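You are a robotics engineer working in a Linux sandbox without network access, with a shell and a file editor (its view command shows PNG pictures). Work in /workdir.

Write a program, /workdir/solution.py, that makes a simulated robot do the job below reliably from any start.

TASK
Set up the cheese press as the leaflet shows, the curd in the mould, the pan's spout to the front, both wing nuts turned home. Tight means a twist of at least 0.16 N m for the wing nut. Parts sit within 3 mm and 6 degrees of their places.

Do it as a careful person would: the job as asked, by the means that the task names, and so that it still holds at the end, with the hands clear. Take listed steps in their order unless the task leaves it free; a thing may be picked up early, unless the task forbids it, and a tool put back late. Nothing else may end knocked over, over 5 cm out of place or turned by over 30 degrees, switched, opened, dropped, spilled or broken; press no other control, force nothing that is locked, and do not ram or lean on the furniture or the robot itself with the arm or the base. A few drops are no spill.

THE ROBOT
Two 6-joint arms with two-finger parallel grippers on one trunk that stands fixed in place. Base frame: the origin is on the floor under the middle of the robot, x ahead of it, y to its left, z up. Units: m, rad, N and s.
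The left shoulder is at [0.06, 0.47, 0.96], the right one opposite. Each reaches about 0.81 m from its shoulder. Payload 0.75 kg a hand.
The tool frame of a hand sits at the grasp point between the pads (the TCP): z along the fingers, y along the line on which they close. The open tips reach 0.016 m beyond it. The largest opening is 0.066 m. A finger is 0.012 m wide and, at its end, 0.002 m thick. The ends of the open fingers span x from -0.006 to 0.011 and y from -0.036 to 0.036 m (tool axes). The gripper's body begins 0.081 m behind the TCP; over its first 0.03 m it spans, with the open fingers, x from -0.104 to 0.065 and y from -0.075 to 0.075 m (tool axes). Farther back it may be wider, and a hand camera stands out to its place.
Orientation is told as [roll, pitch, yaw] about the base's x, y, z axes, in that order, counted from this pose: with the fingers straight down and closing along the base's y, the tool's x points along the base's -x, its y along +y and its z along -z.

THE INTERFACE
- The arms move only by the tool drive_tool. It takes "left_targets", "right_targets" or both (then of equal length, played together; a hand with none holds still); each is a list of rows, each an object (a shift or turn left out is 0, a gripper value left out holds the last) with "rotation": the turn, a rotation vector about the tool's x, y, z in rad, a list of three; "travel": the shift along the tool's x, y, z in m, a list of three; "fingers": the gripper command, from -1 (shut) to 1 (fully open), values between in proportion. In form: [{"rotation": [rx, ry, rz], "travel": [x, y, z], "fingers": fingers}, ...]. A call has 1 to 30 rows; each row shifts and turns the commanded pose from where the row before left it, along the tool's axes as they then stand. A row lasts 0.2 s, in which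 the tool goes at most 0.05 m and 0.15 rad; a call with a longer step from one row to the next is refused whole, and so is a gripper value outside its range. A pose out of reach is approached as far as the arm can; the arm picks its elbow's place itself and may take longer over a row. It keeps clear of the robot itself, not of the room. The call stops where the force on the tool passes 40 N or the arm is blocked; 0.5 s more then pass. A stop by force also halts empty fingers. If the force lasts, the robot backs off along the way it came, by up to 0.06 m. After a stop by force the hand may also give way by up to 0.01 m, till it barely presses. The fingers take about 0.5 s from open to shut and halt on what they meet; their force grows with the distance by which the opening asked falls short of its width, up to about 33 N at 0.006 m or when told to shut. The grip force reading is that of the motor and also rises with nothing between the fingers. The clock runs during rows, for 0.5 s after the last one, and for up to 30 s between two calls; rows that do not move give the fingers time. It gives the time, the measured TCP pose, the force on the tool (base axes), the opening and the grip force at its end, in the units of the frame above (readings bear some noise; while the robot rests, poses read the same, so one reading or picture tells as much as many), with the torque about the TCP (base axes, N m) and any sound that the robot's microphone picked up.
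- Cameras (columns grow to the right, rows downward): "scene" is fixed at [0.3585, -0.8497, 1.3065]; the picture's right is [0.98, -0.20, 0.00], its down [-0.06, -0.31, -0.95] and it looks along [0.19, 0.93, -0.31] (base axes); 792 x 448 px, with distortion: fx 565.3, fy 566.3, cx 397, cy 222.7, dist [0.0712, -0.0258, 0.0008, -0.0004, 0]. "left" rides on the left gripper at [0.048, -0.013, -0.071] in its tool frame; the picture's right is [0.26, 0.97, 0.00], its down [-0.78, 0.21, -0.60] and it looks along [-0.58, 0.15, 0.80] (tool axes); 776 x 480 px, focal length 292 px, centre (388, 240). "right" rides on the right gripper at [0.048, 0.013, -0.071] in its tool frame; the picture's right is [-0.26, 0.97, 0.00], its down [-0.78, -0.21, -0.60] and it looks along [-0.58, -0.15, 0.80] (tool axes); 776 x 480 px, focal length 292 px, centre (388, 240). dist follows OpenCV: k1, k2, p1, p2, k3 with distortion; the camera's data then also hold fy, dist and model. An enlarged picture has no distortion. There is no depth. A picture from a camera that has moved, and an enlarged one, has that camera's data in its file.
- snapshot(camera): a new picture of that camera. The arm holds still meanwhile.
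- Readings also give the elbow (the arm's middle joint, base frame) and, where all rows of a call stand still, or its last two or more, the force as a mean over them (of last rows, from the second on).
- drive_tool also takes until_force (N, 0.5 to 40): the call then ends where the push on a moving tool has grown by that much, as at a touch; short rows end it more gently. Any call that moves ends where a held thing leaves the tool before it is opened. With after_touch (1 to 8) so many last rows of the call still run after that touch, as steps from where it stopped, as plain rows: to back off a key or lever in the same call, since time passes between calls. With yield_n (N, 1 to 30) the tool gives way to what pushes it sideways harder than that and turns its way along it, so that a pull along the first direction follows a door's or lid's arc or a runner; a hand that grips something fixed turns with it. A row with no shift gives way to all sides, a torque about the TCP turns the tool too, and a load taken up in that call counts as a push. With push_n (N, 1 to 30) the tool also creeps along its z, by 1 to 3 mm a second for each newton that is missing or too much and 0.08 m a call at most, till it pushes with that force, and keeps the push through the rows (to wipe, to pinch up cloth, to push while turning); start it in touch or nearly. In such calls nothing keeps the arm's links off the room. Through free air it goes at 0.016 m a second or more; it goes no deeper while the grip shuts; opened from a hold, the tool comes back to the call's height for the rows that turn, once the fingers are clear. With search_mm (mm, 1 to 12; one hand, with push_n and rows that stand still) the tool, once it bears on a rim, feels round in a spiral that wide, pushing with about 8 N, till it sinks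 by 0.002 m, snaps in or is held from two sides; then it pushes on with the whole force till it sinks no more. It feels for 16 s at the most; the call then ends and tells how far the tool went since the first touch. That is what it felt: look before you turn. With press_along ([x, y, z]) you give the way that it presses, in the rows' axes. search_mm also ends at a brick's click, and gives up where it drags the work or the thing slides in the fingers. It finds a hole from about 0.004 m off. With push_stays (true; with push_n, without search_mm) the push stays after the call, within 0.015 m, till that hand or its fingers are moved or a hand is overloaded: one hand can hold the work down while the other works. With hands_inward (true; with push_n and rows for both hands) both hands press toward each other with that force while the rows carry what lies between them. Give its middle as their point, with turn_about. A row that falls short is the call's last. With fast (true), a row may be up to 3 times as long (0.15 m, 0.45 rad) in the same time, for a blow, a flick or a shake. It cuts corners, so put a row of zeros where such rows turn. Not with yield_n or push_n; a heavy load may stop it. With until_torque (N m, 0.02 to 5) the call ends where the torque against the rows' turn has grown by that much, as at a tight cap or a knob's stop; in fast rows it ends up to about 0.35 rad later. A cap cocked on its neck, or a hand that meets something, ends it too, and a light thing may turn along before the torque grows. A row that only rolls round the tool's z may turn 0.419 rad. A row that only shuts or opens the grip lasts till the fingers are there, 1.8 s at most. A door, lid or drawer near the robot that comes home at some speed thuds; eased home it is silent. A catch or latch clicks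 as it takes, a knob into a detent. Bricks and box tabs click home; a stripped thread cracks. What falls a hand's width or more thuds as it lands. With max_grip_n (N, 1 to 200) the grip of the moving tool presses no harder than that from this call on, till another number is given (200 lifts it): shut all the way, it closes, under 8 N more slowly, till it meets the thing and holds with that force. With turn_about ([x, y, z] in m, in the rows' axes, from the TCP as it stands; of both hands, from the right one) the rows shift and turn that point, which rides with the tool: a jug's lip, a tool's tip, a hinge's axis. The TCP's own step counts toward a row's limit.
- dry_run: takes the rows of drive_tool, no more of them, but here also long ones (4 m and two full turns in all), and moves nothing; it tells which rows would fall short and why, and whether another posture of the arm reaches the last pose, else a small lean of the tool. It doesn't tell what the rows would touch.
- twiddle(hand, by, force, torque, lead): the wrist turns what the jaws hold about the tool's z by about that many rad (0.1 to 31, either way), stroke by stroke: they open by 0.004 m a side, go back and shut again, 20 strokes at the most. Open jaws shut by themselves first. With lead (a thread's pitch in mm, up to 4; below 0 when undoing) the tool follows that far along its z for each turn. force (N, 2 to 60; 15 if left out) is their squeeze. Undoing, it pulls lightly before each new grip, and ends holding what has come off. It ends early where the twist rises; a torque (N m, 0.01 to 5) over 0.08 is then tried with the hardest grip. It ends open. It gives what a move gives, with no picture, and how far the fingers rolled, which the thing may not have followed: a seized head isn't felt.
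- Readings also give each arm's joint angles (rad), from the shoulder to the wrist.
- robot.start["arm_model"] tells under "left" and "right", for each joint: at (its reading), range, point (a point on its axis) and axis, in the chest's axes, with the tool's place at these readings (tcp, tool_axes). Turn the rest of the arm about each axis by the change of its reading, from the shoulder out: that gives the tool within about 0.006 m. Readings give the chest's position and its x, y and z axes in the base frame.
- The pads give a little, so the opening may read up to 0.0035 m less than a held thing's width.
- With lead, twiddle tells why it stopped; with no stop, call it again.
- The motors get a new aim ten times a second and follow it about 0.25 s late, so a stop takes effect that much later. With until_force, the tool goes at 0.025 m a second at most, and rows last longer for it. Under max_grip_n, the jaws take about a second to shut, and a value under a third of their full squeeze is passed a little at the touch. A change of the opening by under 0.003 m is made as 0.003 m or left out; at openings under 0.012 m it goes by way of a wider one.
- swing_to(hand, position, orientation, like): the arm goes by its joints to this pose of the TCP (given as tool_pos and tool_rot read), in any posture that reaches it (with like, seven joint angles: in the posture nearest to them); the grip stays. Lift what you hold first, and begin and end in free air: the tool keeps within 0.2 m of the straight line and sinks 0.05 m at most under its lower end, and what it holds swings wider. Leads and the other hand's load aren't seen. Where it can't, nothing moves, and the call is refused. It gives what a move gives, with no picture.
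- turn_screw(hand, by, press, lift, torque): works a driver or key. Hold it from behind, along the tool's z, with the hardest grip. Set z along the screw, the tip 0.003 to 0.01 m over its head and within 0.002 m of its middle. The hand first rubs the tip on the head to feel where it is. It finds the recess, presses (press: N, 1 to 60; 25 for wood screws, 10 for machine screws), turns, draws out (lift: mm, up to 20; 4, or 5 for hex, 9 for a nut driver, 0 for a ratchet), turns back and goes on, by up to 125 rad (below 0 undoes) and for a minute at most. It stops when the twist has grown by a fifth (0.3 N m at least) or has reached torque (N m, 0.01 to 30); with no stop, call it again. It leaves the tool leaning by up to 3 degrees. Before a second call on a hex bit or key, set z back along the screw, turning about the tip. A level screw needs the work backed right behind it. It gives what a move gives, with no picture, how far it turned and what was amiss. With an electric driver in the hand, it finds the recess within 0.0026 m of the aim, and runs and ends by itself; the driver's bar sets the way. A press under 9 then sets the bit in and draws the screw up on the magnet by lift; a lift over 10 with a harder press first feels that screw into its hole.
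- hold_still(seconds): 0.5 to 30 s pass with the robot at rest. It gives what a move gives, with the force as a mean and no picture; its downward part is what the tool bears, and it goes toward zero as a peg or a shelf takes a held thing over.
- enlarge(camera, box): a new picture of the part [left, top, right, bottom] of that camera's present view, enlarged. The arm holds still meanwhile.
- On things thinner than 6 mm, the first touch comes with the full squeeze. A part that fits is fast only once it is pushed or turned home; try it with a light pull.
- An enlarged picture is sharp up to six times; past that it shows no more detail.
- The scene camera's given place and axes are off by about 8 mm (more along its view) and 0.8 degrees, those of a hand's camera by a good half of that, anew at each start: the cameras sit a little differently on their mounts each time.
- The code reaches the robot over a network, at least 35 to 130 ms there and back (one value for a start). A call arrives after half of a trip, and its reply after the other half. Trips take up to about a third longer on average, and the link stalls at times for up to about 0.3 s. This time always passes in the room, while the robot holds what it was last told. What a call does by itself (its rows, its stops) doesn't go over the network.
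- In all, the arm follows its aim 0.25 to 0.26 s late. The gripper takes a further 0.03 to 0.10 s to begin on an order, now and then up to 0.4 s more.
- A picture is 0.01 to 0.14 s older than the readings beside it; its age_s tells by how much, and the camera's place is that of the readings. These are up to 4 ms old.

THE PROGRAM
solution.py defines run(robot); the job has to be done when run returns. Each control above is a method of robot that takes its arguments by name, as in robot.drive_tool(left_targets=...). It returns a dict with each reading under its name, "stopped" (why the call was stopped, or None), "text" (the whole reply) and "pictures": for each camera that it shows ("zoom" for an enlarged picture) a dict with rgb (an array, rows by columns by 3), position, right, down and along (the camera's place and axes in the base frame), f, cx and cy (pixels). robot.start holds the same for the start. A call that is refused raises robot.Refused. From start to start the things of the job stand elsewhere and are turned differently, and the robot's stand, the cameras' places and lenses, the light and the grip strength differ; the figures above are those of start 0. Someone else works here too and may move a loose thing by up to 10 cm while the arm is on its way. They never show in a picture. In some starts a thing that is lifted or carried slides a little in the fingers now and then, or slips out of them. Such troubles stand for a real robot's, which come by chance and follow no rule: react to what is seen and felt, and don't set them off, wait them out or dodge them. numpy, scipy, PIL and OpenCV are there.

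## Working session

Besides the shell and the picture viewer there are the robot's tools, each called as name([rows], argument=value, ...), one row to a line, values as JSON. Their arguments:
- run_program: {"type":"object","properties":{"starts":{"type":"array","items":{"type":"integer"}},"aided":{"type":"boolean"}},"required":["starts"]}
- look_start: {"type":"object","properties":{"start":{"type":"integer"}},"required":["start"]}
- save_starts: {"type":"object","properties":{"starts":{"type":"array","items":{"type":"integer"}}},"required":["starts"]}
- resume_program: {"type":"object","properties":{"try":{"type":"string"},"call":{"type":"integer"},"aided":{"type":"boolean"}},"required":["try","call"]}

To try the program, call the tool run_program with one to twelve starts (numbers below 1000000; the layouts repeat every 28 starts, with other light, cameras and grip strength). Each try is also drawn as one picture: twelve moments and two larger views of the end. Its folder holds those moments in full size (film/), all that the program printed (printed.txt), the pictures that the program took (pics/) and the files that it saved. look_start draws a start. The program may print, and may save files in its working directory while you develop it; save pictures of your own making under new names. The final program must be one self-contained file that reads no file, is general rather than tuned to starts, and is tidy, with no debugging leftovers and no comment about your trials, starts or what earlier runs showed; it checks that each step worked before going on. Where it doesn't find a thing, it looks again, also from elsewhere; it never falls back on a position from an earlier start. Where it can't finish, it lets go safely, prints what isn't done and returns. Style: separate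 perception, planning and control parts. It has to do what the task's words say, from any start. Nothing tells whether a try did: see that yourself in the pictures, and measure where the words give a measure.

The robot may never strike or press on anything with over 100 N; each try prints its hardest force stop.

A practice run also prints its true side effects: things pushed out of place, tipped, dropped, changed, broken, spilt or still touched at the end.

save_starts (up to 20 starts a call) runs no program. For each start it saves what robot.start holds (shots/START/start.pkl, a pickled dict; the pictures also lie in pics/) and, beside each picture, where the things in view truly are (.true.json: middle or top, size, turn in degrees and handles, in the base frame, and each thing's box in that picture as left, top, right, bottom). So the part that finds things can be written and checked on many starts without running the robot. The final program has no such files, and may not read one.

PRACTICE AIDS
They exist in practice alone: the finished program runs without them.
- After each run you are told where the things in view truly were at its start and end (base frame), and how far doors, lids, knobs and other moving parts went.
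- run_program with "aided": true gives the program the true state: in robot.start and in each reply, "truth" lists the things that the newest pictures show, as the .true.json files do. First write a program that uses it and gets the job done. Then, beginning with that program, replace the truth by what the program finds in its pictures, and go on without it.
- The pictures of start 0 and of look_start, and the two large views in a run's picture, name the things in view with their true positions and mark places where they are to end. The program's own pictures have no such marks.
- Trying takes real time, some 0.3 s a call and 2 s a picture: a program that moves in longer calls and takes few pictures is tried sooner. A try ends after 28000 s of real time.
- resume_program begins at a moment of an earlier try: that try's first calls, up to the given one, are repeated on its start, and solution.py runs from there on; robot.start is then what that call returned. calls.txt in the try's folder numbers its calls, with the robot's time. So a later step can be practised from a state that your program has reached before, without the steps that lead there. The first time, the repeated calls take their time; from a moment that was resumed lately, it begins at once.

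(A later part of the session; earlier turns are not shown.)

```bash
cd /workdir; ls; wc -l src/*.py
```

```text
__pycache__
ba.py
calall.py
cl.py
dbg.pkl
dev.py
e1.py
e2.py
e3.py
ed.py
exp
fs.py
lg.py
m1.py
m2.py
m3.py
m4.py
m5.py
m6.py
mk.py
mk.sh
mkcal.py
nt.py
o.png
o1.txt
o2.txt
old
pics
q.py
runs
sheet.py
shots
solution.py
src
start0
sv.py
t1.py
t10.py
t11.py
t12.py
t13.py
t14.py
t15.py
t16.py
t17.py
t18.py
t19.py
t2.py
t20.py
t21.py
t22.py
t23.py
t24.py
t25.py
t26.py
t27.py
t28.py
t29.py
t3.py
t30.py
t31.py
t32.py
t33.py
t34.py
t35.py
t36.py
t37.py
t38.py
t39.py
t4.py
t40.py
t41.py
t42.py
t43.py
t44.py
t45.py
t46.py
t47.py
t48.py
t49.py
t5.py
t50.py
t51.py
t52.py
t53.py
t54.py
t55.py
t56.py
t57.py
t58.py
t59.py
t6.py
t60.py
t61.py
t62.py
t63.py
t64.py
t65.py
t66.py
t7.py
t8.py
t9.py
tr.py
truth_all.txt
util.py
   329 src/a_geometry.py
   102 src/b_models.py
   213 src/c_vision.py
   140 src/d_calibration.py
    81 src/e_search.py
   299 src/f_world.py
   471 src/g_plan.py
   224 src/h_press.py
   109 src/kin0.py
   181 src/m_control.py
   433 src/n_skills.py
   132 src/o_insertion.py
    12 src/z_job.py
  2726 total
```

```bash
cd /workdir; cat src/n_skills.py
```

```text
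# ---- Skills -----------------------------------------------------------------------------

class Lost(Trouble):
    """A thing is not where it was thought to be."""

    def __init__(self, thing):
        super().__init__(f"the {thing.kind.name} was lost from sight")
        self.thing = thing


class Worker:
    """Both arms and what they know."""

    LOOKOUTS = np.array([[0.29, 0.34, 0.75, 0.74, 1.63, 1.43], [0.7, -0.11, 1.35, 0.41, 1.23, 2.07],
                         [-0.31, 0.15, 1.0, 0.23, 1.41, 2.77], [-0.34, -0.53, 1.69, 0.67, 1.55, 1.22],
                         [0.75, -0.15, 1.2, 0, 1.95, 0], [1.14, -0.03, 1.29, -0.7, 1.4, -2.69],
                         [0.77, 0.13, 1.08, -0.45, 1.31, -2.56], [0.22, 0.3, 0.82, -0.93, 1.91, -2.85]])

    def __init__(self, robot):
        self.arms = [Arm(robot, "right"), Arm(robot, "left")]
        self.world, self.lost = None, []

    # Getting about

    def other(self, arm):
        return self.arms[1 - self.arms.index(arm)]

    def room(self, arm=None):
        """What is in the way of an arm: the other arm and all things but its own load."""
        others = [self.other(arm)] if arm else [holder for holder in self.arms if holder.load]
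        return Room(self.world, self.arms, [arm.load.thing] if arm and arm.load else [],
                    [body for other in others for body in other.bodies])

    def go(self, arm, goal):
        if np.isnan(goal).any():
            raise Trouble(f"the {arm.side} arm does not reach there")
        if abs(arm.q - goal).max() > 0.03:
            arm.go(plan_path(self.room(arm), arm, goal))

    def park(self, arm):
        self.go(arm, PARKED * arm.mirror)

    def travel(self, arm, goal, opening=None):
        """Clears the other arm away and goes to a posture, with the fingers as narrow as may be."""
        if not self.other(arm).load:
            self.park(self.other(arm))
        if opening and opening < arm.opening - 3 * MM:
            if self.room(arm).crowding(arm, arm.q, travel_probe(opening)) > 1:
                self.park(arm)
            arm.open(opening)
        self.go(arm, goal)
        if opening and opening > arm.opening + 3 * MM:
            arm.open(opening)

    def look_at(self, points, direction, distance):
        arm, posture = plan_view(self.room(), self.arms, points, direction, distance)
        self.travel(arm, posture, FULL_OPENING)
        return arm.close_up(points)

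    # Finding things

    def look_round(self):
        """Pictures of the whole workplace from high above it."""
        shots = []
        for arm in self.arms:
            for posture in self.LOOKOUTS * arm.mirror:
                if self.world and self.world.backdrop is not None:
                    self.travel(arm, posture, FULL_OPENING)
                else:
                    arm.go([posture])
                shots.append(arm.snapshot())
            arm.go([PARKED * arm.mirror])
        return shots

    def look_over(self, point):
        """Pictures of the surroundings of a point from three sides."""
        ring = [*point[:2], self.world.height + 0.04] + 0.1 * turn(Z, circle(8))[:, :3, 0]
        return [self.look_at(ring, np.array(direction), 0.24) for direction in ([-0.6, 0, 1], [0, -0.5, 1], [0, 0.5, 1])]

    def find(self, world, kind, survey, near=None):
        """A thing of a kind that a world lacks, or None; a doubtful find gets a close look."""
        for thing, support in search(world, survey, kind, near):
            if support < SURE and world.backdrop is not None:
                with contextlib.suppress(NoWay):
                    shots = [self.look_at(thing.corners, np.array([-0.4, side, 1]), 0.14) for side in (-0.4, 0.4)]
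                    thing.pose, support = fit_pose(shots, *thing.body, doubt(5, 2, 5, 10), narrowing(8), others=world.bodies())
            if support > SEEN + 0.05:
                return Thing(kind, levelled(thing.pose) if kind in (BASE, BOARD) else thing.pose)
        return None

    def add(self, kind, survey):
        """Adds one more thing to the world; if need be it looks round again."""
        world = self.world
        thing = self.find(world, kind, survey) or self.find(world, kind, Survey(self.look_round(), world.height))
        if not thing:
            raise Trouble(f"no {kind.name} to be seen")
        world.things.append(thing)

    def get_to_know(self):
        """Calibrates the arms and finds all things."""
        for arm in self.arms:
            arm.swing(np.r_[arm.q[0], arm.q[1] - 0.3, arm.q[2:4], 1.9, arm.q[5]])
        shots = self.look_round()
        for arm in self.arms:
            calibrate_camera(arm, [shot for shot in shots if shot.arm is arm])
        for shot in shots:
            shot.calibrate()
        height, _ = calibrate_joints(self.arms, shots)
        self.world, survey = World(height), Survey(shots, height)
        for kind in (BOARD, BOARD, BASE):
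            self.add(kind, survey)
        self.world.chart_fixtures(survey)
        self.world.chart_counter(survey)
        for kind in (GRID, FOLLOWER, PAN, CURD, BAR, MOULD, NUT, NUT, PUSHER, WASHER, WASHER, SPRING, SPRING):
            self.add(kind, survey)
        self.world.chart_counter(survey)

    def find_again(self, thing):
        """Looks for a loose thing near its last place, then everywhere; for the tall press only from high above."""
        world = self.world
        if thing.kind is BASE:
            if search_press(world, Survey(self.look_round(), world.height)):
                return
        else:
            for near in (thing.centre, None):
                shots = self.look_round() if near is None else self.look_over(near)
                found = self.find(world.without(thing), thing.kind, Survey(shots, world.height), near)
                if found:
                    thing.pose = found.pose
                    return
        raise Trouble(f"the {thing.kind.name} is nowhere to be seen")

    def find_front(self):
        """Turns the base's frame so that its lettered side is toward -y."""
        base, scores = self.world.base, {}
        for side in sorted((-1, 1), key=lambda side: side * base.pose[0, 1]):
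            face = carry(base.pose, [(x, side * 0.081, 0.014) for x in np.linspace(-0.1, 0.1, 9)])
            shot = self.look_at(np.r_[face, face + 0.03 * Z], side * base.pose[:3, 1] + 0.8 * Z, 0.2)
            if not measure_press(self.world, [shot], doubt(4, 1, 0, 2), 8):
                raise Lost(base)
            scores[side] = lettering(shot, base, side)
            if not 2.5 < scores[side] < 8:
                break
        side = max(scores, key=scores.get)
        if (side > 0) == (scores[side] > 2.5):
            base.pose = base.pose @ turn(Z, math.pi)

    # Taking and putting down

    def grasp(self, thing, visit):
        """Grips a thing, unless it lies so differently that the plan has to be made anew."""
        arm, grip, planned = visit.arm, visit.grip, thing.corners
        squared = HOME if visit.spot.giver else invert(thing.pose) @ visit.spot.pose

        def tool(back=0.0):
            return thing.pose @ squared @ grip.tool @ shift(-back * Z)

        self.travel(arm, arm.posture(tool(APPROACH)), grip.opening)
        if not measure_thing(self.world, [arm.close_up(thing.corners, 1.6)], thing, doubt(4, 1.5, 4, 8), 10):
            raise Lost(thing)
        if norm(thing.corners - planned, axis=1).max() > 0.012:
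            return False
        arm.glide(tool(0.018))
        if not measure_thing(self.world, [arm.close_up(thing.corners)], thing, doubt(1, 0.7, 2, 3), 3):
            raise Lost(thing)
        arm.settle(tool(), 1.2 * MM)
        arm.shut(CURD_GRIP if thing.kind is CURD else 200)
        if not arm.grips(grip.width):
            self.let_go(arm, grip.opening)
            raise Lost(thing)
        held = invert(arm.tool) @ thing.pose @ squared
        arm.load = Load(thing, shift(-carry(held, place_of(grip.tool))[1] * Y) @ held, grip.width)
        return True

    def take(self, thing, visit):
        arm = visit.arm
        if self.grasp(thing, visit):
            giver = self.other(arm)
            if giver.load:
                self.let_go(giver, giver.load.width + FINGER_PLAY)
                self.park(giver)
            arm.glide(shift(visit.spot.rise * Z) @ arm.tool)
            self.check_load(arm)

    def check_load(self, arm, shot=None):
        """Measures how the held thing sits in the fingers; the squeezed curd and a spring can only be felt."""
        load, thing = arm.load, arm.load.thing
        thing.pose = arm.tool @ load.pose
        if not arm.grips(load.width):
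            raise Lost(thing)
        if thing.kind not in (CURD, SPRING) and not measure_load(shot or arm.close_up(thing.corners), load):
            raise Lost(thing)
        thing.pose = arm.tool @ load.pose

    def let_go(self, arm, opening):
        arm.open(opening)
        arm.glide(arm.tool @ shift(-APPROACH * Z))

    def put_down(self, visit):
        arm, load = visit.arm, visit.arm.load
        thing, pose = load.thing, visit.spot.pose @ visit.grip.tool @ load.pose
        self.travel(arm, arm.posture(shift(visit.spot.rise * Z) @ pose @ invert(load.pose)))
        if thing not in self.lost:
            self.check_load(arm)
        arm.settle(shift(6 * MM * Z) @ pose @ invert(load.pose), 1.5 * MM)
        arm.glide(shift(-0.5 * MM * Z) @ pose @ invert(load.pose), 0.03)
        thing.pose = pose
        self.let_go(arm, visit.grip.opening)
        if not measure_thing(self.world, [arm.close_up(thing.corners, 1.6)], thing, doubt(3, 1, 4, 6), 8):
            raise Lost(thing)

    def hand_over(self, giving, taking):
        giver = giving.arm
        self.travel(giver, giver.posture(giving.spot.pose @ giving.grip.tool))
        self.check_load(giver)
        self.take(giver.load.thing, taking)

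    def bring(self, thing, goals, rise=0.03):
        """Takes a thing, by way of other places if need be; returns the visit that puts it at a goal."""
        for _ in range(12):
            sunk = 0.5 * MM - Room(self.world, [], [thing]).distance(thing.corners).min()
            thing.pose = shift(np.clip(sunk, 0, 3 * MM) * Z) @ thing.pose
            try:
                visits = plan_transfer(self.world, self.arms, thing, goals, rise)
            except NoWay:
                for arm in self.arms:
                    if arm.load:
                        self.shed(arm)
                raise
            if not visits[0].arm.load:
                self.take(thing, visits[0])
            elif visits[0].spot.final:
                return visits[0]
            elif visits[0].spot.giver:
                self.hand_over(*visits[:2])
            else:
                self.put_down(visits[0])
                rise = 0.03
        raise Trouble(f"the {thing.kind.name} could not be taken")

    def set_aside(self, thing, keep_out=()):
        spots = stagings(self.world, thing, keep_out)
        self.put_down(self.bring(thing, [Spot(spot.pose, cost=spot.cost, final=True) for spot in spots[:300]]))

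    def shed(self, arm):
        """Lays down a thing that is held too crookedly for any plan, and lets it tip into a pose of its own."""
        thing, held = arm.load.thing, shift(-place_of(arm.load.pose)) @ arm.load.pose
        spots = stagings(self.world, thing, rests=[*leaning(0, np.arange(-30, 61, 30) * DEG) @ held])
        goals = [Spot(shift(2 * MM * Z) @ spot.pose, cost=spot.cost, final=True) for spot in spots[:400]]
        self.put_down(plan_transfer(self.world, self.arms, thing, goals)[0])
        raise Lost(thing)

    # Moving the base

    def drag(self, pull):
        arm, world = pull.arm, self.world
        self.travel(arm, arm.posture(world.base.pose @ pull.grip @ shift(-APPROACH * Z)), ROD_OPENING)
        if not measure_press(world, [arm.snapshot()], doubt(4, 1, 0, 2), 8):
            raise Lost(world.base)
        arm.settle(world.base.pose @ pull.grip, 1.5 * MM)
        arm.shut()
        start = arm.tool
        arm.glide(shift(pull.travel + DRAG_LAG * unit(pull.travel)) @ start, 0.04)
        arm.relax()
        world.move_press(dragged(world.base.pose, pull.rod, (place_of(arm.tool) - place_of(start))[None] * [1, 1, 0])[0, -1])
        self.let_go(arm, ROD_OPENING)
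        if not measure_press(world, [arm.snapshot()], doubt(4, 1, 0, 5), 14):
            raise Lost(world.base)

    def place_base(self):
        """Clears the way and slides the base to where the arms can work on it."""
        world = self.world
        for _ in range(3):
            goal = plan_workplace(world, self.arms)
            if misplacement(world.base.pose, goal) < 0.012:
                return
            way = swept_by_base(world.base.pose, goal)
            for thing in world.things:
                if thing.kind not in (BASE, BOARD) and min(Placed(*body).distance(thing.corners).min() for body in way) < 0:
                    self.set_aside(thing, way)
            for _ in range(12):
                if misplacement(world.base.pose, goal) < 0.012:
                    return
                pull = plan_pull(world, self.arms, goal)
                if not pull:
                    break
                self.drag(pull)

    # Seating a part

    def look_into_press(self, *parts):
        """Measures the press and some of its parts from above."""
        world = self.world
        top = (parts or world.stack[-1:])[0].corners * [1, 1, 0] + max(other.corners[:, 2].max() for other in world.press[1:]) * Z
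        shot = self.look_at(np.r_[top, carry(world.base.pose, PLINTH.corners * [0.7, 0.7, 0] + 0.028 * Z)], Z, 0.24)
        if not measure_press(world, [shot], doubt(2, 0.7, 0, 1), 8):
            raise Lost(world.base)
        for part in parts:
            measure_thing(world, [shot], part, doubt(2.5, 0, 0, 0), 7, FAINT)
        return shot

    def slide(self, part, move, overshoot=0 * Z):
        """Grips a seated part and moves it on its seat."""
        visit = plan_transfer(self.world, self.arms, part, [Spot(move @ part.pose, 0, final=True)], 0)[0]
        arm, before = visit.arm, part.pose
        if self.grasp(part, visit):
            goal = move @ before @ invert(visit.spot.pose) @ arm.tool
            arm.glide(shift(overshoot) @ goal, 0.02)
            arm.settle(goal)
            self.let_go(arm, visit.grip.opening)
            part.pose = move @ before

    def align(self, step):
        """Sees to it that a seated part is in the middle of the press, with its spout or tab as on the leaflet."""
        world, part = self.world, self.world.seated[step]
        for _ in range(4):
            shot = self.look_into_press(part, *world.press[3:4])
            if part.kind.period:
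                part.pose = best_heading([shot], *part.body, circle(240), world.hiding([shot], [part]))
            seat = world.base.pose @ step.seat
            off = difference(seat, part.pose) * [1, 1, 0, 0, 0, part.kind.period > 0]
            if norm(off[:2]) < 2 * MM and abs(off[5]) < 3.5 * DEG:
                return
            if abs(off[5]) > 30 * DEG:
                break
            self.slide(part, seat @ invert(seat @ nudge(off)))
        del world.seated[step]
        raise Trouble(f"the {step.kind.name} does not sit right")

    def centre_curd(self):
        """Pushes the curd to the middle with the mould, which has a little play."""
        world = self.world
        curd, mould = world.part(CURD), world.part(MOULD)
        for _ in range(3):
            self.look_into_press(mould, curd)
            places = np.array([place_of(part.pose) for part in (world.base, mould, curd)]) * [1, 1, 0]
            if cdist(places, places).max() < 2.4 * MM:
                return
            off = places[2] - places[:2]
            self.slide(mould, shift(places[0] - places[1]), -6 * MM * unit(off.sum(0)) * (norm(off, axis=1).max() > 1.5 * MM))
            curd.pose = shift(-0.6 * off[0]) @ curd.pose

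    def fit(self, step):
        world, seat = self.world, step.place(self.world)
        for attempt in itertools.count():
            if step in world.seated:
                break
            if attempt == 4:
                raise Trouble(f"the {step.kind.name} keeps sliding in the fingers")
            thing = min((thing for thing in world.all(step.kind) if thing not in world.press),
                        key=lambda thing: norm(thing.centre - place_of(seat)) - any(
                            arm.load and arm.load.thing is thing for arm in self.arms))
            above = place_of(seat)[2] + (step.entry + 16 - step.height) * MM - thing.corners[:, 2].min()
            on_guide = norm((thing.centre - carry(seat, step.kind.shape.centre))[:2]) < 0.02
            Insertion(self, step, self.bring(thing, step.goals(seat), max(0.03, above * on_guide))).run()
        if step.kind in (PAN, GRID, PUSHER):
            self.align(step)
        elif step.kind is CURD:
            self.centre_curd()

    # Turning a nut

    def reach_nut(self, nut):
        """Puts an open hand round a nut; returns the arm, its lean and the bearing at which its strokes end."""
        self.look_into_press()
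        rod = carry(self.world.base.pose, np.sign(difference(self.world.base.pose, nut.pose)[0]) * ROD_X * X)
        nut.pose = shift((rod - place_of(nut.pose)) * [1, 1, 0]) @ nut.pose
        arm, lean, last = plan_strokes(Room(self.world, self.arms, [nut]), self.arms, nut.pose)

        def tool():
            return stroke_tools(place_of(nut.pose) + WING_HEIGHT * Z, last + 45 * DEG, lean)

        self.travel(arm, arm.posture(tool() @ shift(-APPROACH * Z)), STROKE_OPENING)
        self.watch_nut(arm, nut)
        arm.glide(tool())
        self.watch_nut(arm, nut)
        return arm, lean, last

    def watch_nut(self, arm, nut):
        """Measures a nut on its rod; returns how far it lags behind the turns that it was given."""
        expected = heading(nut.pose)
        if not measure_nut(self.world, arm.close_up(nut.corners, 1.8), nut):
            raise Lost(self.world.base)
        return wrap(heading(nut.pose) - expected, math.pi)

    def face_nut(self, arm, nut, lean, last):
        """Swings the open hand round a nut to where the next stroke begins."""
        point, first, _ = nut_grip(nut.pose, last)
        now = first + wrap(heading(arm.tool, 1) - math.pi / 2 - first)
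        arm.follow([arm.posture(stroke_tools(point, np.linspace(now, first, 12)[1:], lean))], 0.2, rest=1)

    def stroke(self, arm, nut, lean, last, squeeze, most=math.pi, **options):
        """Grips a nut by its hub or by its wing tips, turns it clockwise and lets it go."""
        point, first, width = nut_grip(nut.pose, last)
        sweep = min(first - last, most)
        arm.settle(stroke_tools(point, first, lean), 1.2 * MM)
        arm.shut(squeeze)
        if not arm.grips(width):
            arm.open(STROKE_OPENING)
            raise Trouble("the nut was not gripped")
        arm.follow([arm.posture(stroke_tools(point, np.linspace(first, first - sweep, 12)[1:], lean))], 0.1, rest=2, **options)
        nut.pose = nut.pose @ turn(Z, -sweep) @ shift(-PITCH * sweep / (2 * math.pi) * Z)
        arm.open(STROKE_OPENING)

    # Mishaps

    def recover(self):
        """Gets the hands free and finds what was lost."""
        for arm in self.arms:
            if arm.load and not arm.grips(arm.load.width):
                self.lost += [arm.load.thing] * (arm.load.thing not in self.lost)
                arm.open(arm.load.width + FINGER_PLAY)
            elif arm.load and self.lost:
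                self.set_aside(arm.load.thing)
        while self.lost:
            self.find_again(self.lost[-1])
            self.lost.pop()

    def persist(self, task, *arguments):
        """Does a task; after a mishap it sorts things out and tries again, as long as there is hope."""
        patience = 12
        while True:
            try:
                self.recover()
                return task(*arguments)
            except Trouble as trouble:
                if isinstance(trouble, Lost) and trouble.thing not in self.lost:
                    self.lost.append(trouble.thing)
                patience -= 2 if isinstance(trouble, (Lost, Stopped)) else 3
                if patience <= 0:
                    raise
```

```bash
cd /workdir; cat src/o_insertion.py; cat src/m_control.py
```

```text
class Insertion:
    """Lines a held part up with its guide, lowers it and lets it go. Heights count from the part's seat."""

    def __init__(self, worker, step, visit):
        self.worker, self.world, self.step, self.grip = worker, worker.world, step, visit.grip
        self.arm, self.load, self.part = visit.arm, visit.arm.load, visit.arm.load.thing
        spot = invert(step.place(self.world)) @ visit.spot.pose
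        self.release, self.entry = place_of(spot)[2], (step.entry - step.height) * MM
        self.above = self.entry + 16 * MM
        self.on_seat = shift(-self.release * Z) @ spot @ visit.grip.tool @ self.load.pose
        self.planned, self.sightings = self.load.pose, []

    def wanted(self, height):
        return self.step.place(self.world) @ shift(height * Z) @ self.on_seat

    def tool_at(self, height):
        return self.wanted(height) @ invert(self.load.pose)

    def off_by(self, height):
        return self.part.corners - carry(self.wanted(height), self.part.kind.shape.corners)

    def has_slid(self):
        """Whether the part is held so differently that the hand's place has to be planned anew."""
        change = difference(invert(self.planned), invert(self.load.pose))
        return norm(change[:3]) > 5 * MM or norm(change[3:]) > 8 * DEG

    def look(self, points):
        """Measures the held part; returns a picture of some points, in which the part hides what lies behind it."""
        self.part.pose = self.arm.tool @ self.load.pose
        shot = self.arm.close_up(np.r_[self.part.corners, points])
        self.worker.check_load(self.arm, shot)
        return shot.behind(self.part.body)

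    def approach(self):
        """Measures the press from two places, as one picture tells distances poorly, and takes the part over its guide."""
        world, worker, arm = self.world, self.worker, self.arm
        scene, pitches, self.sightings = self.step.landmarks(world), [0], []
        if self.step.on_rod:
            scene = np.r_[scene, *[part.corners[::1 + len(part.corners) // 6] for part in world.stack]]
            pitches = np.array([-40, -20, 0, 20]) * DEG
        for posture in plan_sightings(worker.room(arm), arm, self.tool_at(self.above), scene, pitches):
            worker.travel(arm, posture)
            self.sightings.append(self.look(scene))
        if not measure_press(world, self.sightings, doubt(1.5, 0.7, 0, 0.8), 8):
            raise Lost(world.base)
        if not self.has_slid():
            worker.travel(arm, arm.posture(self.tool_at(self.above)))

    def sight_guide(self):
        """Measures the guide, above all its place across the view from where the hand now is."""
        world, step, marks = self.world, self.step, self.step.landmarks(self.world)
        shots = [shot for shot in [*self.sightings, self.look(marks)] if shot.shows(marks).mean() > 0.3]
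        if shots and step.guide is not BASE:
            measure_thing(world, shots[-2:], world.part(step.guide), doubt(0.7, 0.5, 0, 0), 2)
        elif shots:
            measure_press(world, [*self.sightings, shots[-1]], doubt(1, 0.5, 0, 0.5), 3)

    def line_up(self, aside):
        for _ in range(3):
            self.arm.settle(shift(aside) @ self.tool_at(self.entry + (7 if self.part.kind is SPRING else 4) * MM))
            self.sight_guide()
            if norm((self.off_by(self.entry) - aside).mean(0)[:2]) < 0.8 * MM:
                break

    def is_down(self, height):
        off = self.off_by(height)
        return (off[:, 2].max() if self.part.kind is BAR else off[:, 2].mean()) < 4.5 * MM and norm(off.mean(0)[:2]) < 7 * MM

    def sinks(self, height, speed, aside=0 * Z):
        if self.off_by(height)[:, 2].mean() > MM:
            self.arm.glide(shift(aside) @ self.tool_at(height if height > MM else -0.5 * MM), speed)
            self.worker.check_load(self.arm)
        return self.is_down(height)

    def enters(self, aside):
        """Lowers the part a little way onto its guide; if it bears on a rod's end, the hand feels round for the hole."""
        depth = max(self.entry - 11 * MM, self.release)
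        self.line_up(aside)
        if not self.sinks(depth, 0.02, aside) and self.step.on_rod and not self.has_slid():
            self.arm.feel_down()
            self.worker.check_load(self.arm)
        return self.is_down(depth)

    def lower(self):
        """Tries the guide's middle twice, then places round it; false if the part has slid in the fingers.

        Feeling round on a rod in vain may drag the press along, so it is then measured anew.
        """
        for attempt, bearing in enumerate(CHANCE.uniform(0, 2 * math.pi) + 2 * math.pi / 3 * np.arange(5)):
            if attempt == 0 or self.step.on_rod:
                self.approach()
            if self.has_slid():
                return False
            aside = (3.5 if self.step.on_rod else 1.5) * MM * turn(Z, bearing)[:3, 0] * (attempt > 1)
            if self.enters(aside) and self.sinks(self.release, 0.04):
                return True
            self.arm.glide(shift((self.above - self.off_by(0)[:, 2].min()) * Z) @ self.arm.tool, 0.04)
            if self.has_slid():
                return False
            if attempt == 1 and self.part.kind is SPRING:
                break
        self.worker.set_aside(self.part)
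        raise Trouble(f"the {self.part.kind.name} does not go in")

    def sits_right(self, seat):
        """The bar rocks on the pusher, so the height of what it carries is left open."""
        off, kind = difference(seat, self.part.pose), self.part.kind
        return (norm(off[:2]) < (8 if kind is CURD else 4.5) * MM and norm(off[3:5]) < (8 if self.step.on_rod else 5) * DEG
                and abs(off[2]) < (13 if kind in (SPRING, WASHER) else 4.5) * MM)

    def check_seat(self):
        """Looks at the part that was let go, and in case of doubt also from elsewhere."""
        part, seat = self.part, self.wanted(0)
        scene = np.r_[part.corners, part.corners + min(self.entry, 0.025) * Z]
        for sides in ((), (-0.6, 0.6)):
            shots = [self.worker.look_at(scene, np.array([-0.5, side, 1]), 0.16) for side in sides]
            part.pose = seat
            seen = measure_on_guide(self.world, shots or [self.arm.close_up(scene, 1.3)], part, self.entry)
            if seen and self.sits_right(seat):
                part.pose = seat @ nudge(difference(seat, part.pose) * [1, 1, 0, 0, 0, 1])
                self.world.seated[self.step] = part
                return
        raise Trouble(f"the {part.kind.name} does not sit right") if seen else Lost(part)

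    def run(self):
        """Seats the part, unless it has slid in the fingers."""
        if self.lower():
            self.part.pose = self.wanted(0)
            self.worker.let_go(self.arm, self.grip.opening)
            self.check_seat()


# ======================================================================================
# CONTROL
# ======================================================================================

class Stopped(Trouble):
    """The robot ended a move early."""


class Arm:
    """One arm with its calibration. Postures are true joint angles: readings plus offsets."""

    FRICTION = np.array([2.8, 2.2, 7.8, 0.8, 2.0, 1.8]) * 1e-3
    FRICTION_BY_LOAD = np.array([0, 0.67, 0, 0.3, 0.7, 0])
    FINGERS_DOWN = turn(Y, math.pi)

    def __init__(self, robot, side):
        self.robot, self.side = robot, side
        self.mirror = np.array([-1, 1, 1, -1, 1, -1] if side == "left" else [1] * 6)
        self.shoulder = np.array(robot.start["chest position"]) + [0.06, -0.47 * self.mirror[0], 0]
        self.offsets, self.mount = np.zeros(6), CAMERA_MOUNT[side]
        self.trim, self.load = np.zeros(6), None
        self.note(robot.start)
        self.aim, self.aim_is_known = self.reading, False

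    def note(self, reply):
        tool = shift(reply[f"{self.side}_tool_pos"]) @ self.FINGERS_DOWN
        tool[:3, :3] = Rotation.from_euler("xyz", reply[f"{self.side}_tool_rot"]).as_matrix() @ tool[:3, :3]
        coarse = np.delete(reply[f"{self.side}_joint angles"], 2) * self.mirror
        fine = joint_angles(self.shoulder, tool)
        self.reading = fine if np.all(abs(fine - coarse) < 0.01) else coarse
        self.opening = reply[f"{self.side}_width"]
        self.force = np.array(reply[f"{self.side}_force"])
        self.moment = np.array(reply[f"{self.side}_moment"])

    @property
    def q(self):
        return self.reading + self.offsets

    @property
    def tool(self):
        return tool_pose(self.shoulder, self.q)

    @property
    def bodies(self):
        _, fore, _, tool = link_poses(self.shoulder, self.q)
        return [(hand_shape(self.opening), tool), (FOREARM_BODY, fore)]

    def posture(self, tool):
        return joint_angles(self.shoulder, tool)

    def sag(self, q):
        """How far gravity pulls each joint from its aim."""
        upper, fore, wrist, tool = link_poses(self.shoulder, q)
        hand, arm = tool[..., :3, 2], fore[..., :3, 2]
        levers = [0 * hand, 2.5 * hand + 8.3 * arm + 15.3 * upper[..., :3, :3] @ unit(UPPER_ARM),
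                  1.1 * hand + 8.7 * arm, 9.8 * hand, 3.8 * hand, -1.7 * tool[..., :3, 0]]
        axes = [0 * hand, upper[..., :3, 1], upper[..., :3, 1], arm, wrist[..., :3, 1], hand]
        return 1e-3 * np.stack([(np.cross(lever, -Z) * axis).sum(-1) for lever, axis in zip(levers, axes)], -1)

    def swing(self, q):
        """An absolute move through free air, after which the motors' aim is known."""
        aim = q - self.offsets - self.sag(q)
        tool = tool_pose(self.shoulder, aim)
        turned = Rotation.from_matrix((tool @ self.FINGERS_DOWN)[:3, :3]).as_euler("xyz")
        with contextlib.suppress(self.robot.Refused):
            self.note(self.robot.swing_to(hand=self.side, position=place_of(tool).tolist(), orientation=turned.tolist(),
                                          like=np.insert(aim * self.mirror, 2, 0).tolist()))
            self.aim, self.aim_is_known = aim, True

    def drive(self, rows, **options):
        try:
            reply = self.robot.drive_tool(**{f"{self.side}_targets": rows}, **options)
        except self.robot.Refused as refusal:
            raise Trouble(f"a move was refused: {refusal}") from refusal
        self.note(reply)
        return reply

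    def paced(self, path, speed):
        """Postures along a path, one for each row, easing in and out."""
        tools = tool_pose(self.shoulder, path)
        steps = difference(tools[:-1], tools[1:])
        rows = np.maximum(norm(steps[:, :3], axis=1) / (0.2 * speed), norm(steps[:, 3:], axis=1) / min(0.28, 1.4 * speed))
        rows = np.r_[0, np.cumsum(np.maximum(rows, abs(np.diff(path, axis=0)).max(1) / 0.3) + 1e-9)]
        count = math.ceil(rows[-1]) + (2 if rows[-1] > 1 else 0)
        pace = np.minimum(np.minimum(np.arange(1, count + 1) / 2, np.arange(count, 0, -1) / 3), 1)
        marks = np.cumsum(pace) / pace.sum() * rows[-1]
        return np.stack([np.interp(marks, rows, column) for column in path.T], 1)

    def aims(self, postures):
        """The aims that take the arm through postures: each joint is led by its sag and its friction."""
        last, way, ways = self.q, np.zeros(6), []
        for q in postures:
            moving = abs(q - last) > 7e-4
            way, last = np.where(moving, np.sign(q - last), way), np.where(moving, q, last)
            ways.append(way)
        sag = self.sag(postures)
        return postures - self.offsets - sag + self.trim + np.array(ways) * (self.FRICTION + self.FRICTION_BY_LOAD * abs(sag))

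    def send(self, aims, fingers=None, **options):
        """Plays joint aims as rows; raises Stopped where the robot ends them early."""
        for first in range(0, len(aims), 30):
            chunk = np.concatenate([[self.aim], aims[first:first + 30]])
            tools = tool_pose(self.shoulder, chunk)
            steps = difference(tools[:-1], tools[1:])
            rows = [{"travel": step[:3].tolist(), "rotation": step[3:].tolist()} for step in steps]
            if fingers is not None:
                rows[0]["fingers"] = float(np.clip(2 * fingers / FULL_OPENING - 1, -1, 1))
            if norm(steps[:, :3], axis=1).max() > 0.049 or norm(steps[:, 3:], axis=1).max() > 0.149:
                options["fast"] = True
            reply, self.aim = self.drive(rows, **options), chunk[-1]
            if reply["stopped"] or "out of reach" in reply["text"]:
                self.aim, self.aim_is_known = self.reading, False
                raise Stopped(f"the {self.side} arm was stopped: {reply['stopped'] or 'out of reach'}")

    def follow(self, legs, speed, rest=0, **options):
        """Goes along chains of postures, slowing down between them, and rests for some rows."""
        if np.isnan(np.concatenate(legs)).any():
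            raise Trouble(f"the {self.side} arm does not reach there")
        starts = [self.q] + [leg[-1] for leg in legs]
        aims = self.aims(np.concatenate([self.paced(np.r_[[start], leg], speed) for start, leg in zip(starts, legs)]))
        self.send(np.concatenate([aims, aims[-1:].repeat(rest, 0)]), **options)

    def go(self, postures, speed=0.26):
        """Goes from posture to posture by even turns of the joints."""
        if not self.aim_is_known:
            self.swing(self.q)
        self.trim = np.zeros(6)
        self.follow([np.linspace(a, b, 12)[1:] for a, b in itertools.pairwise([self.q, *postures])], speed, rest=1)

    def glide(self, tool, speed=0.08):
        """Moves the tool along a straight line."""
        step = difference(self.tool, tool)
        shares = np.linspace(0, 1, 2 + int(norm(step[:3]) / 0.01 + norm(step[3:]) / 0.05))[1:]
        path = self.posture(self.tool @ nudge(shares[:, None] * step))
        if not abs(np.diff(np.r_[[self.q], path], axis=0)).max() < 0.6:
            raise Trouble(f"the {self.side} arm does not reach there")
        self.follow([path], speed, rest=1)

    def settle(self, tool, tolerance=0.8 * MM):
        """Glides to a pose in free air and makes up for what the arm falls short; its height matters least."""
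        for _ in range(4):
            self.glide(tool)
            self.trim += 0.4 * (self.posture(tool) - self.q).clip(-0.008, 0.008)
            if norm((place_of(self.tool) - place_of(tool)) * [1, 1, 0.6]) < tolerance:
                break

    def feel_down(self):
        """Feels round in a spiral until the held thing sinks, and presses it on down."""
        lower = self.aim + self.posture(shift(-MM * Z) @ self.tool) - self.q
        down = unit(difference(*tool_pose(self.shoulder, np.array([self.aim, lower])))[:3])
        self.drive([{"travel": [0, 0, 0]}] * 3, push_n=3, search_mm=5, press_along=down.tolist())
        self.aim, self.aim_is_known = self.reading, False
        self.swing(self.q)

    def relax(self):
        """Stops pulling or pushing."""
        self.send((self.reading - self.sag(self.q))[None].repeat(2, 0))

    def open(self, opening):
        self.load = None
        self.send(self.aim[None], opening)

    def shut(self, force=200):
        self.send(self.aim[None], 0, max_grip_n=force)

    def grips(self, width):
        """Whether the opening is that of a thing so wide, which may give a little."""
        return max(0.25 * MM, 0.85 * width - 4 * MM) < self.opening < width + 5 * MM

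    def snapshot(self):
        return Shot(self.robot.snapshot(camera=self.side)["pictures"][self.side], self)

    def close_up(self, points, margin=1.15):
        """An enlarged picture round the given points."""
        pixels = blank_view(self.tool @ self.mount).project(points)[0].clip(0, PICTURE_SIZE)
        size = PICTURE_SIZE * np.clip((np.ptp(pixels, axis=0) / PICTURE_SIZE).max() * margin + 0.04, 1 / 6, 1)
        corner = ((pixels.min(0) + pixels.max(0) - size) / 2).clip(0, PICTURE_SIZE - size)
        window = np.r_[corner, corner + size].round().astype(int).tolist()
        return Shot(self.robot.enlarge(camera=self.side, box=window)["pictures"]["zoom"], self)
```

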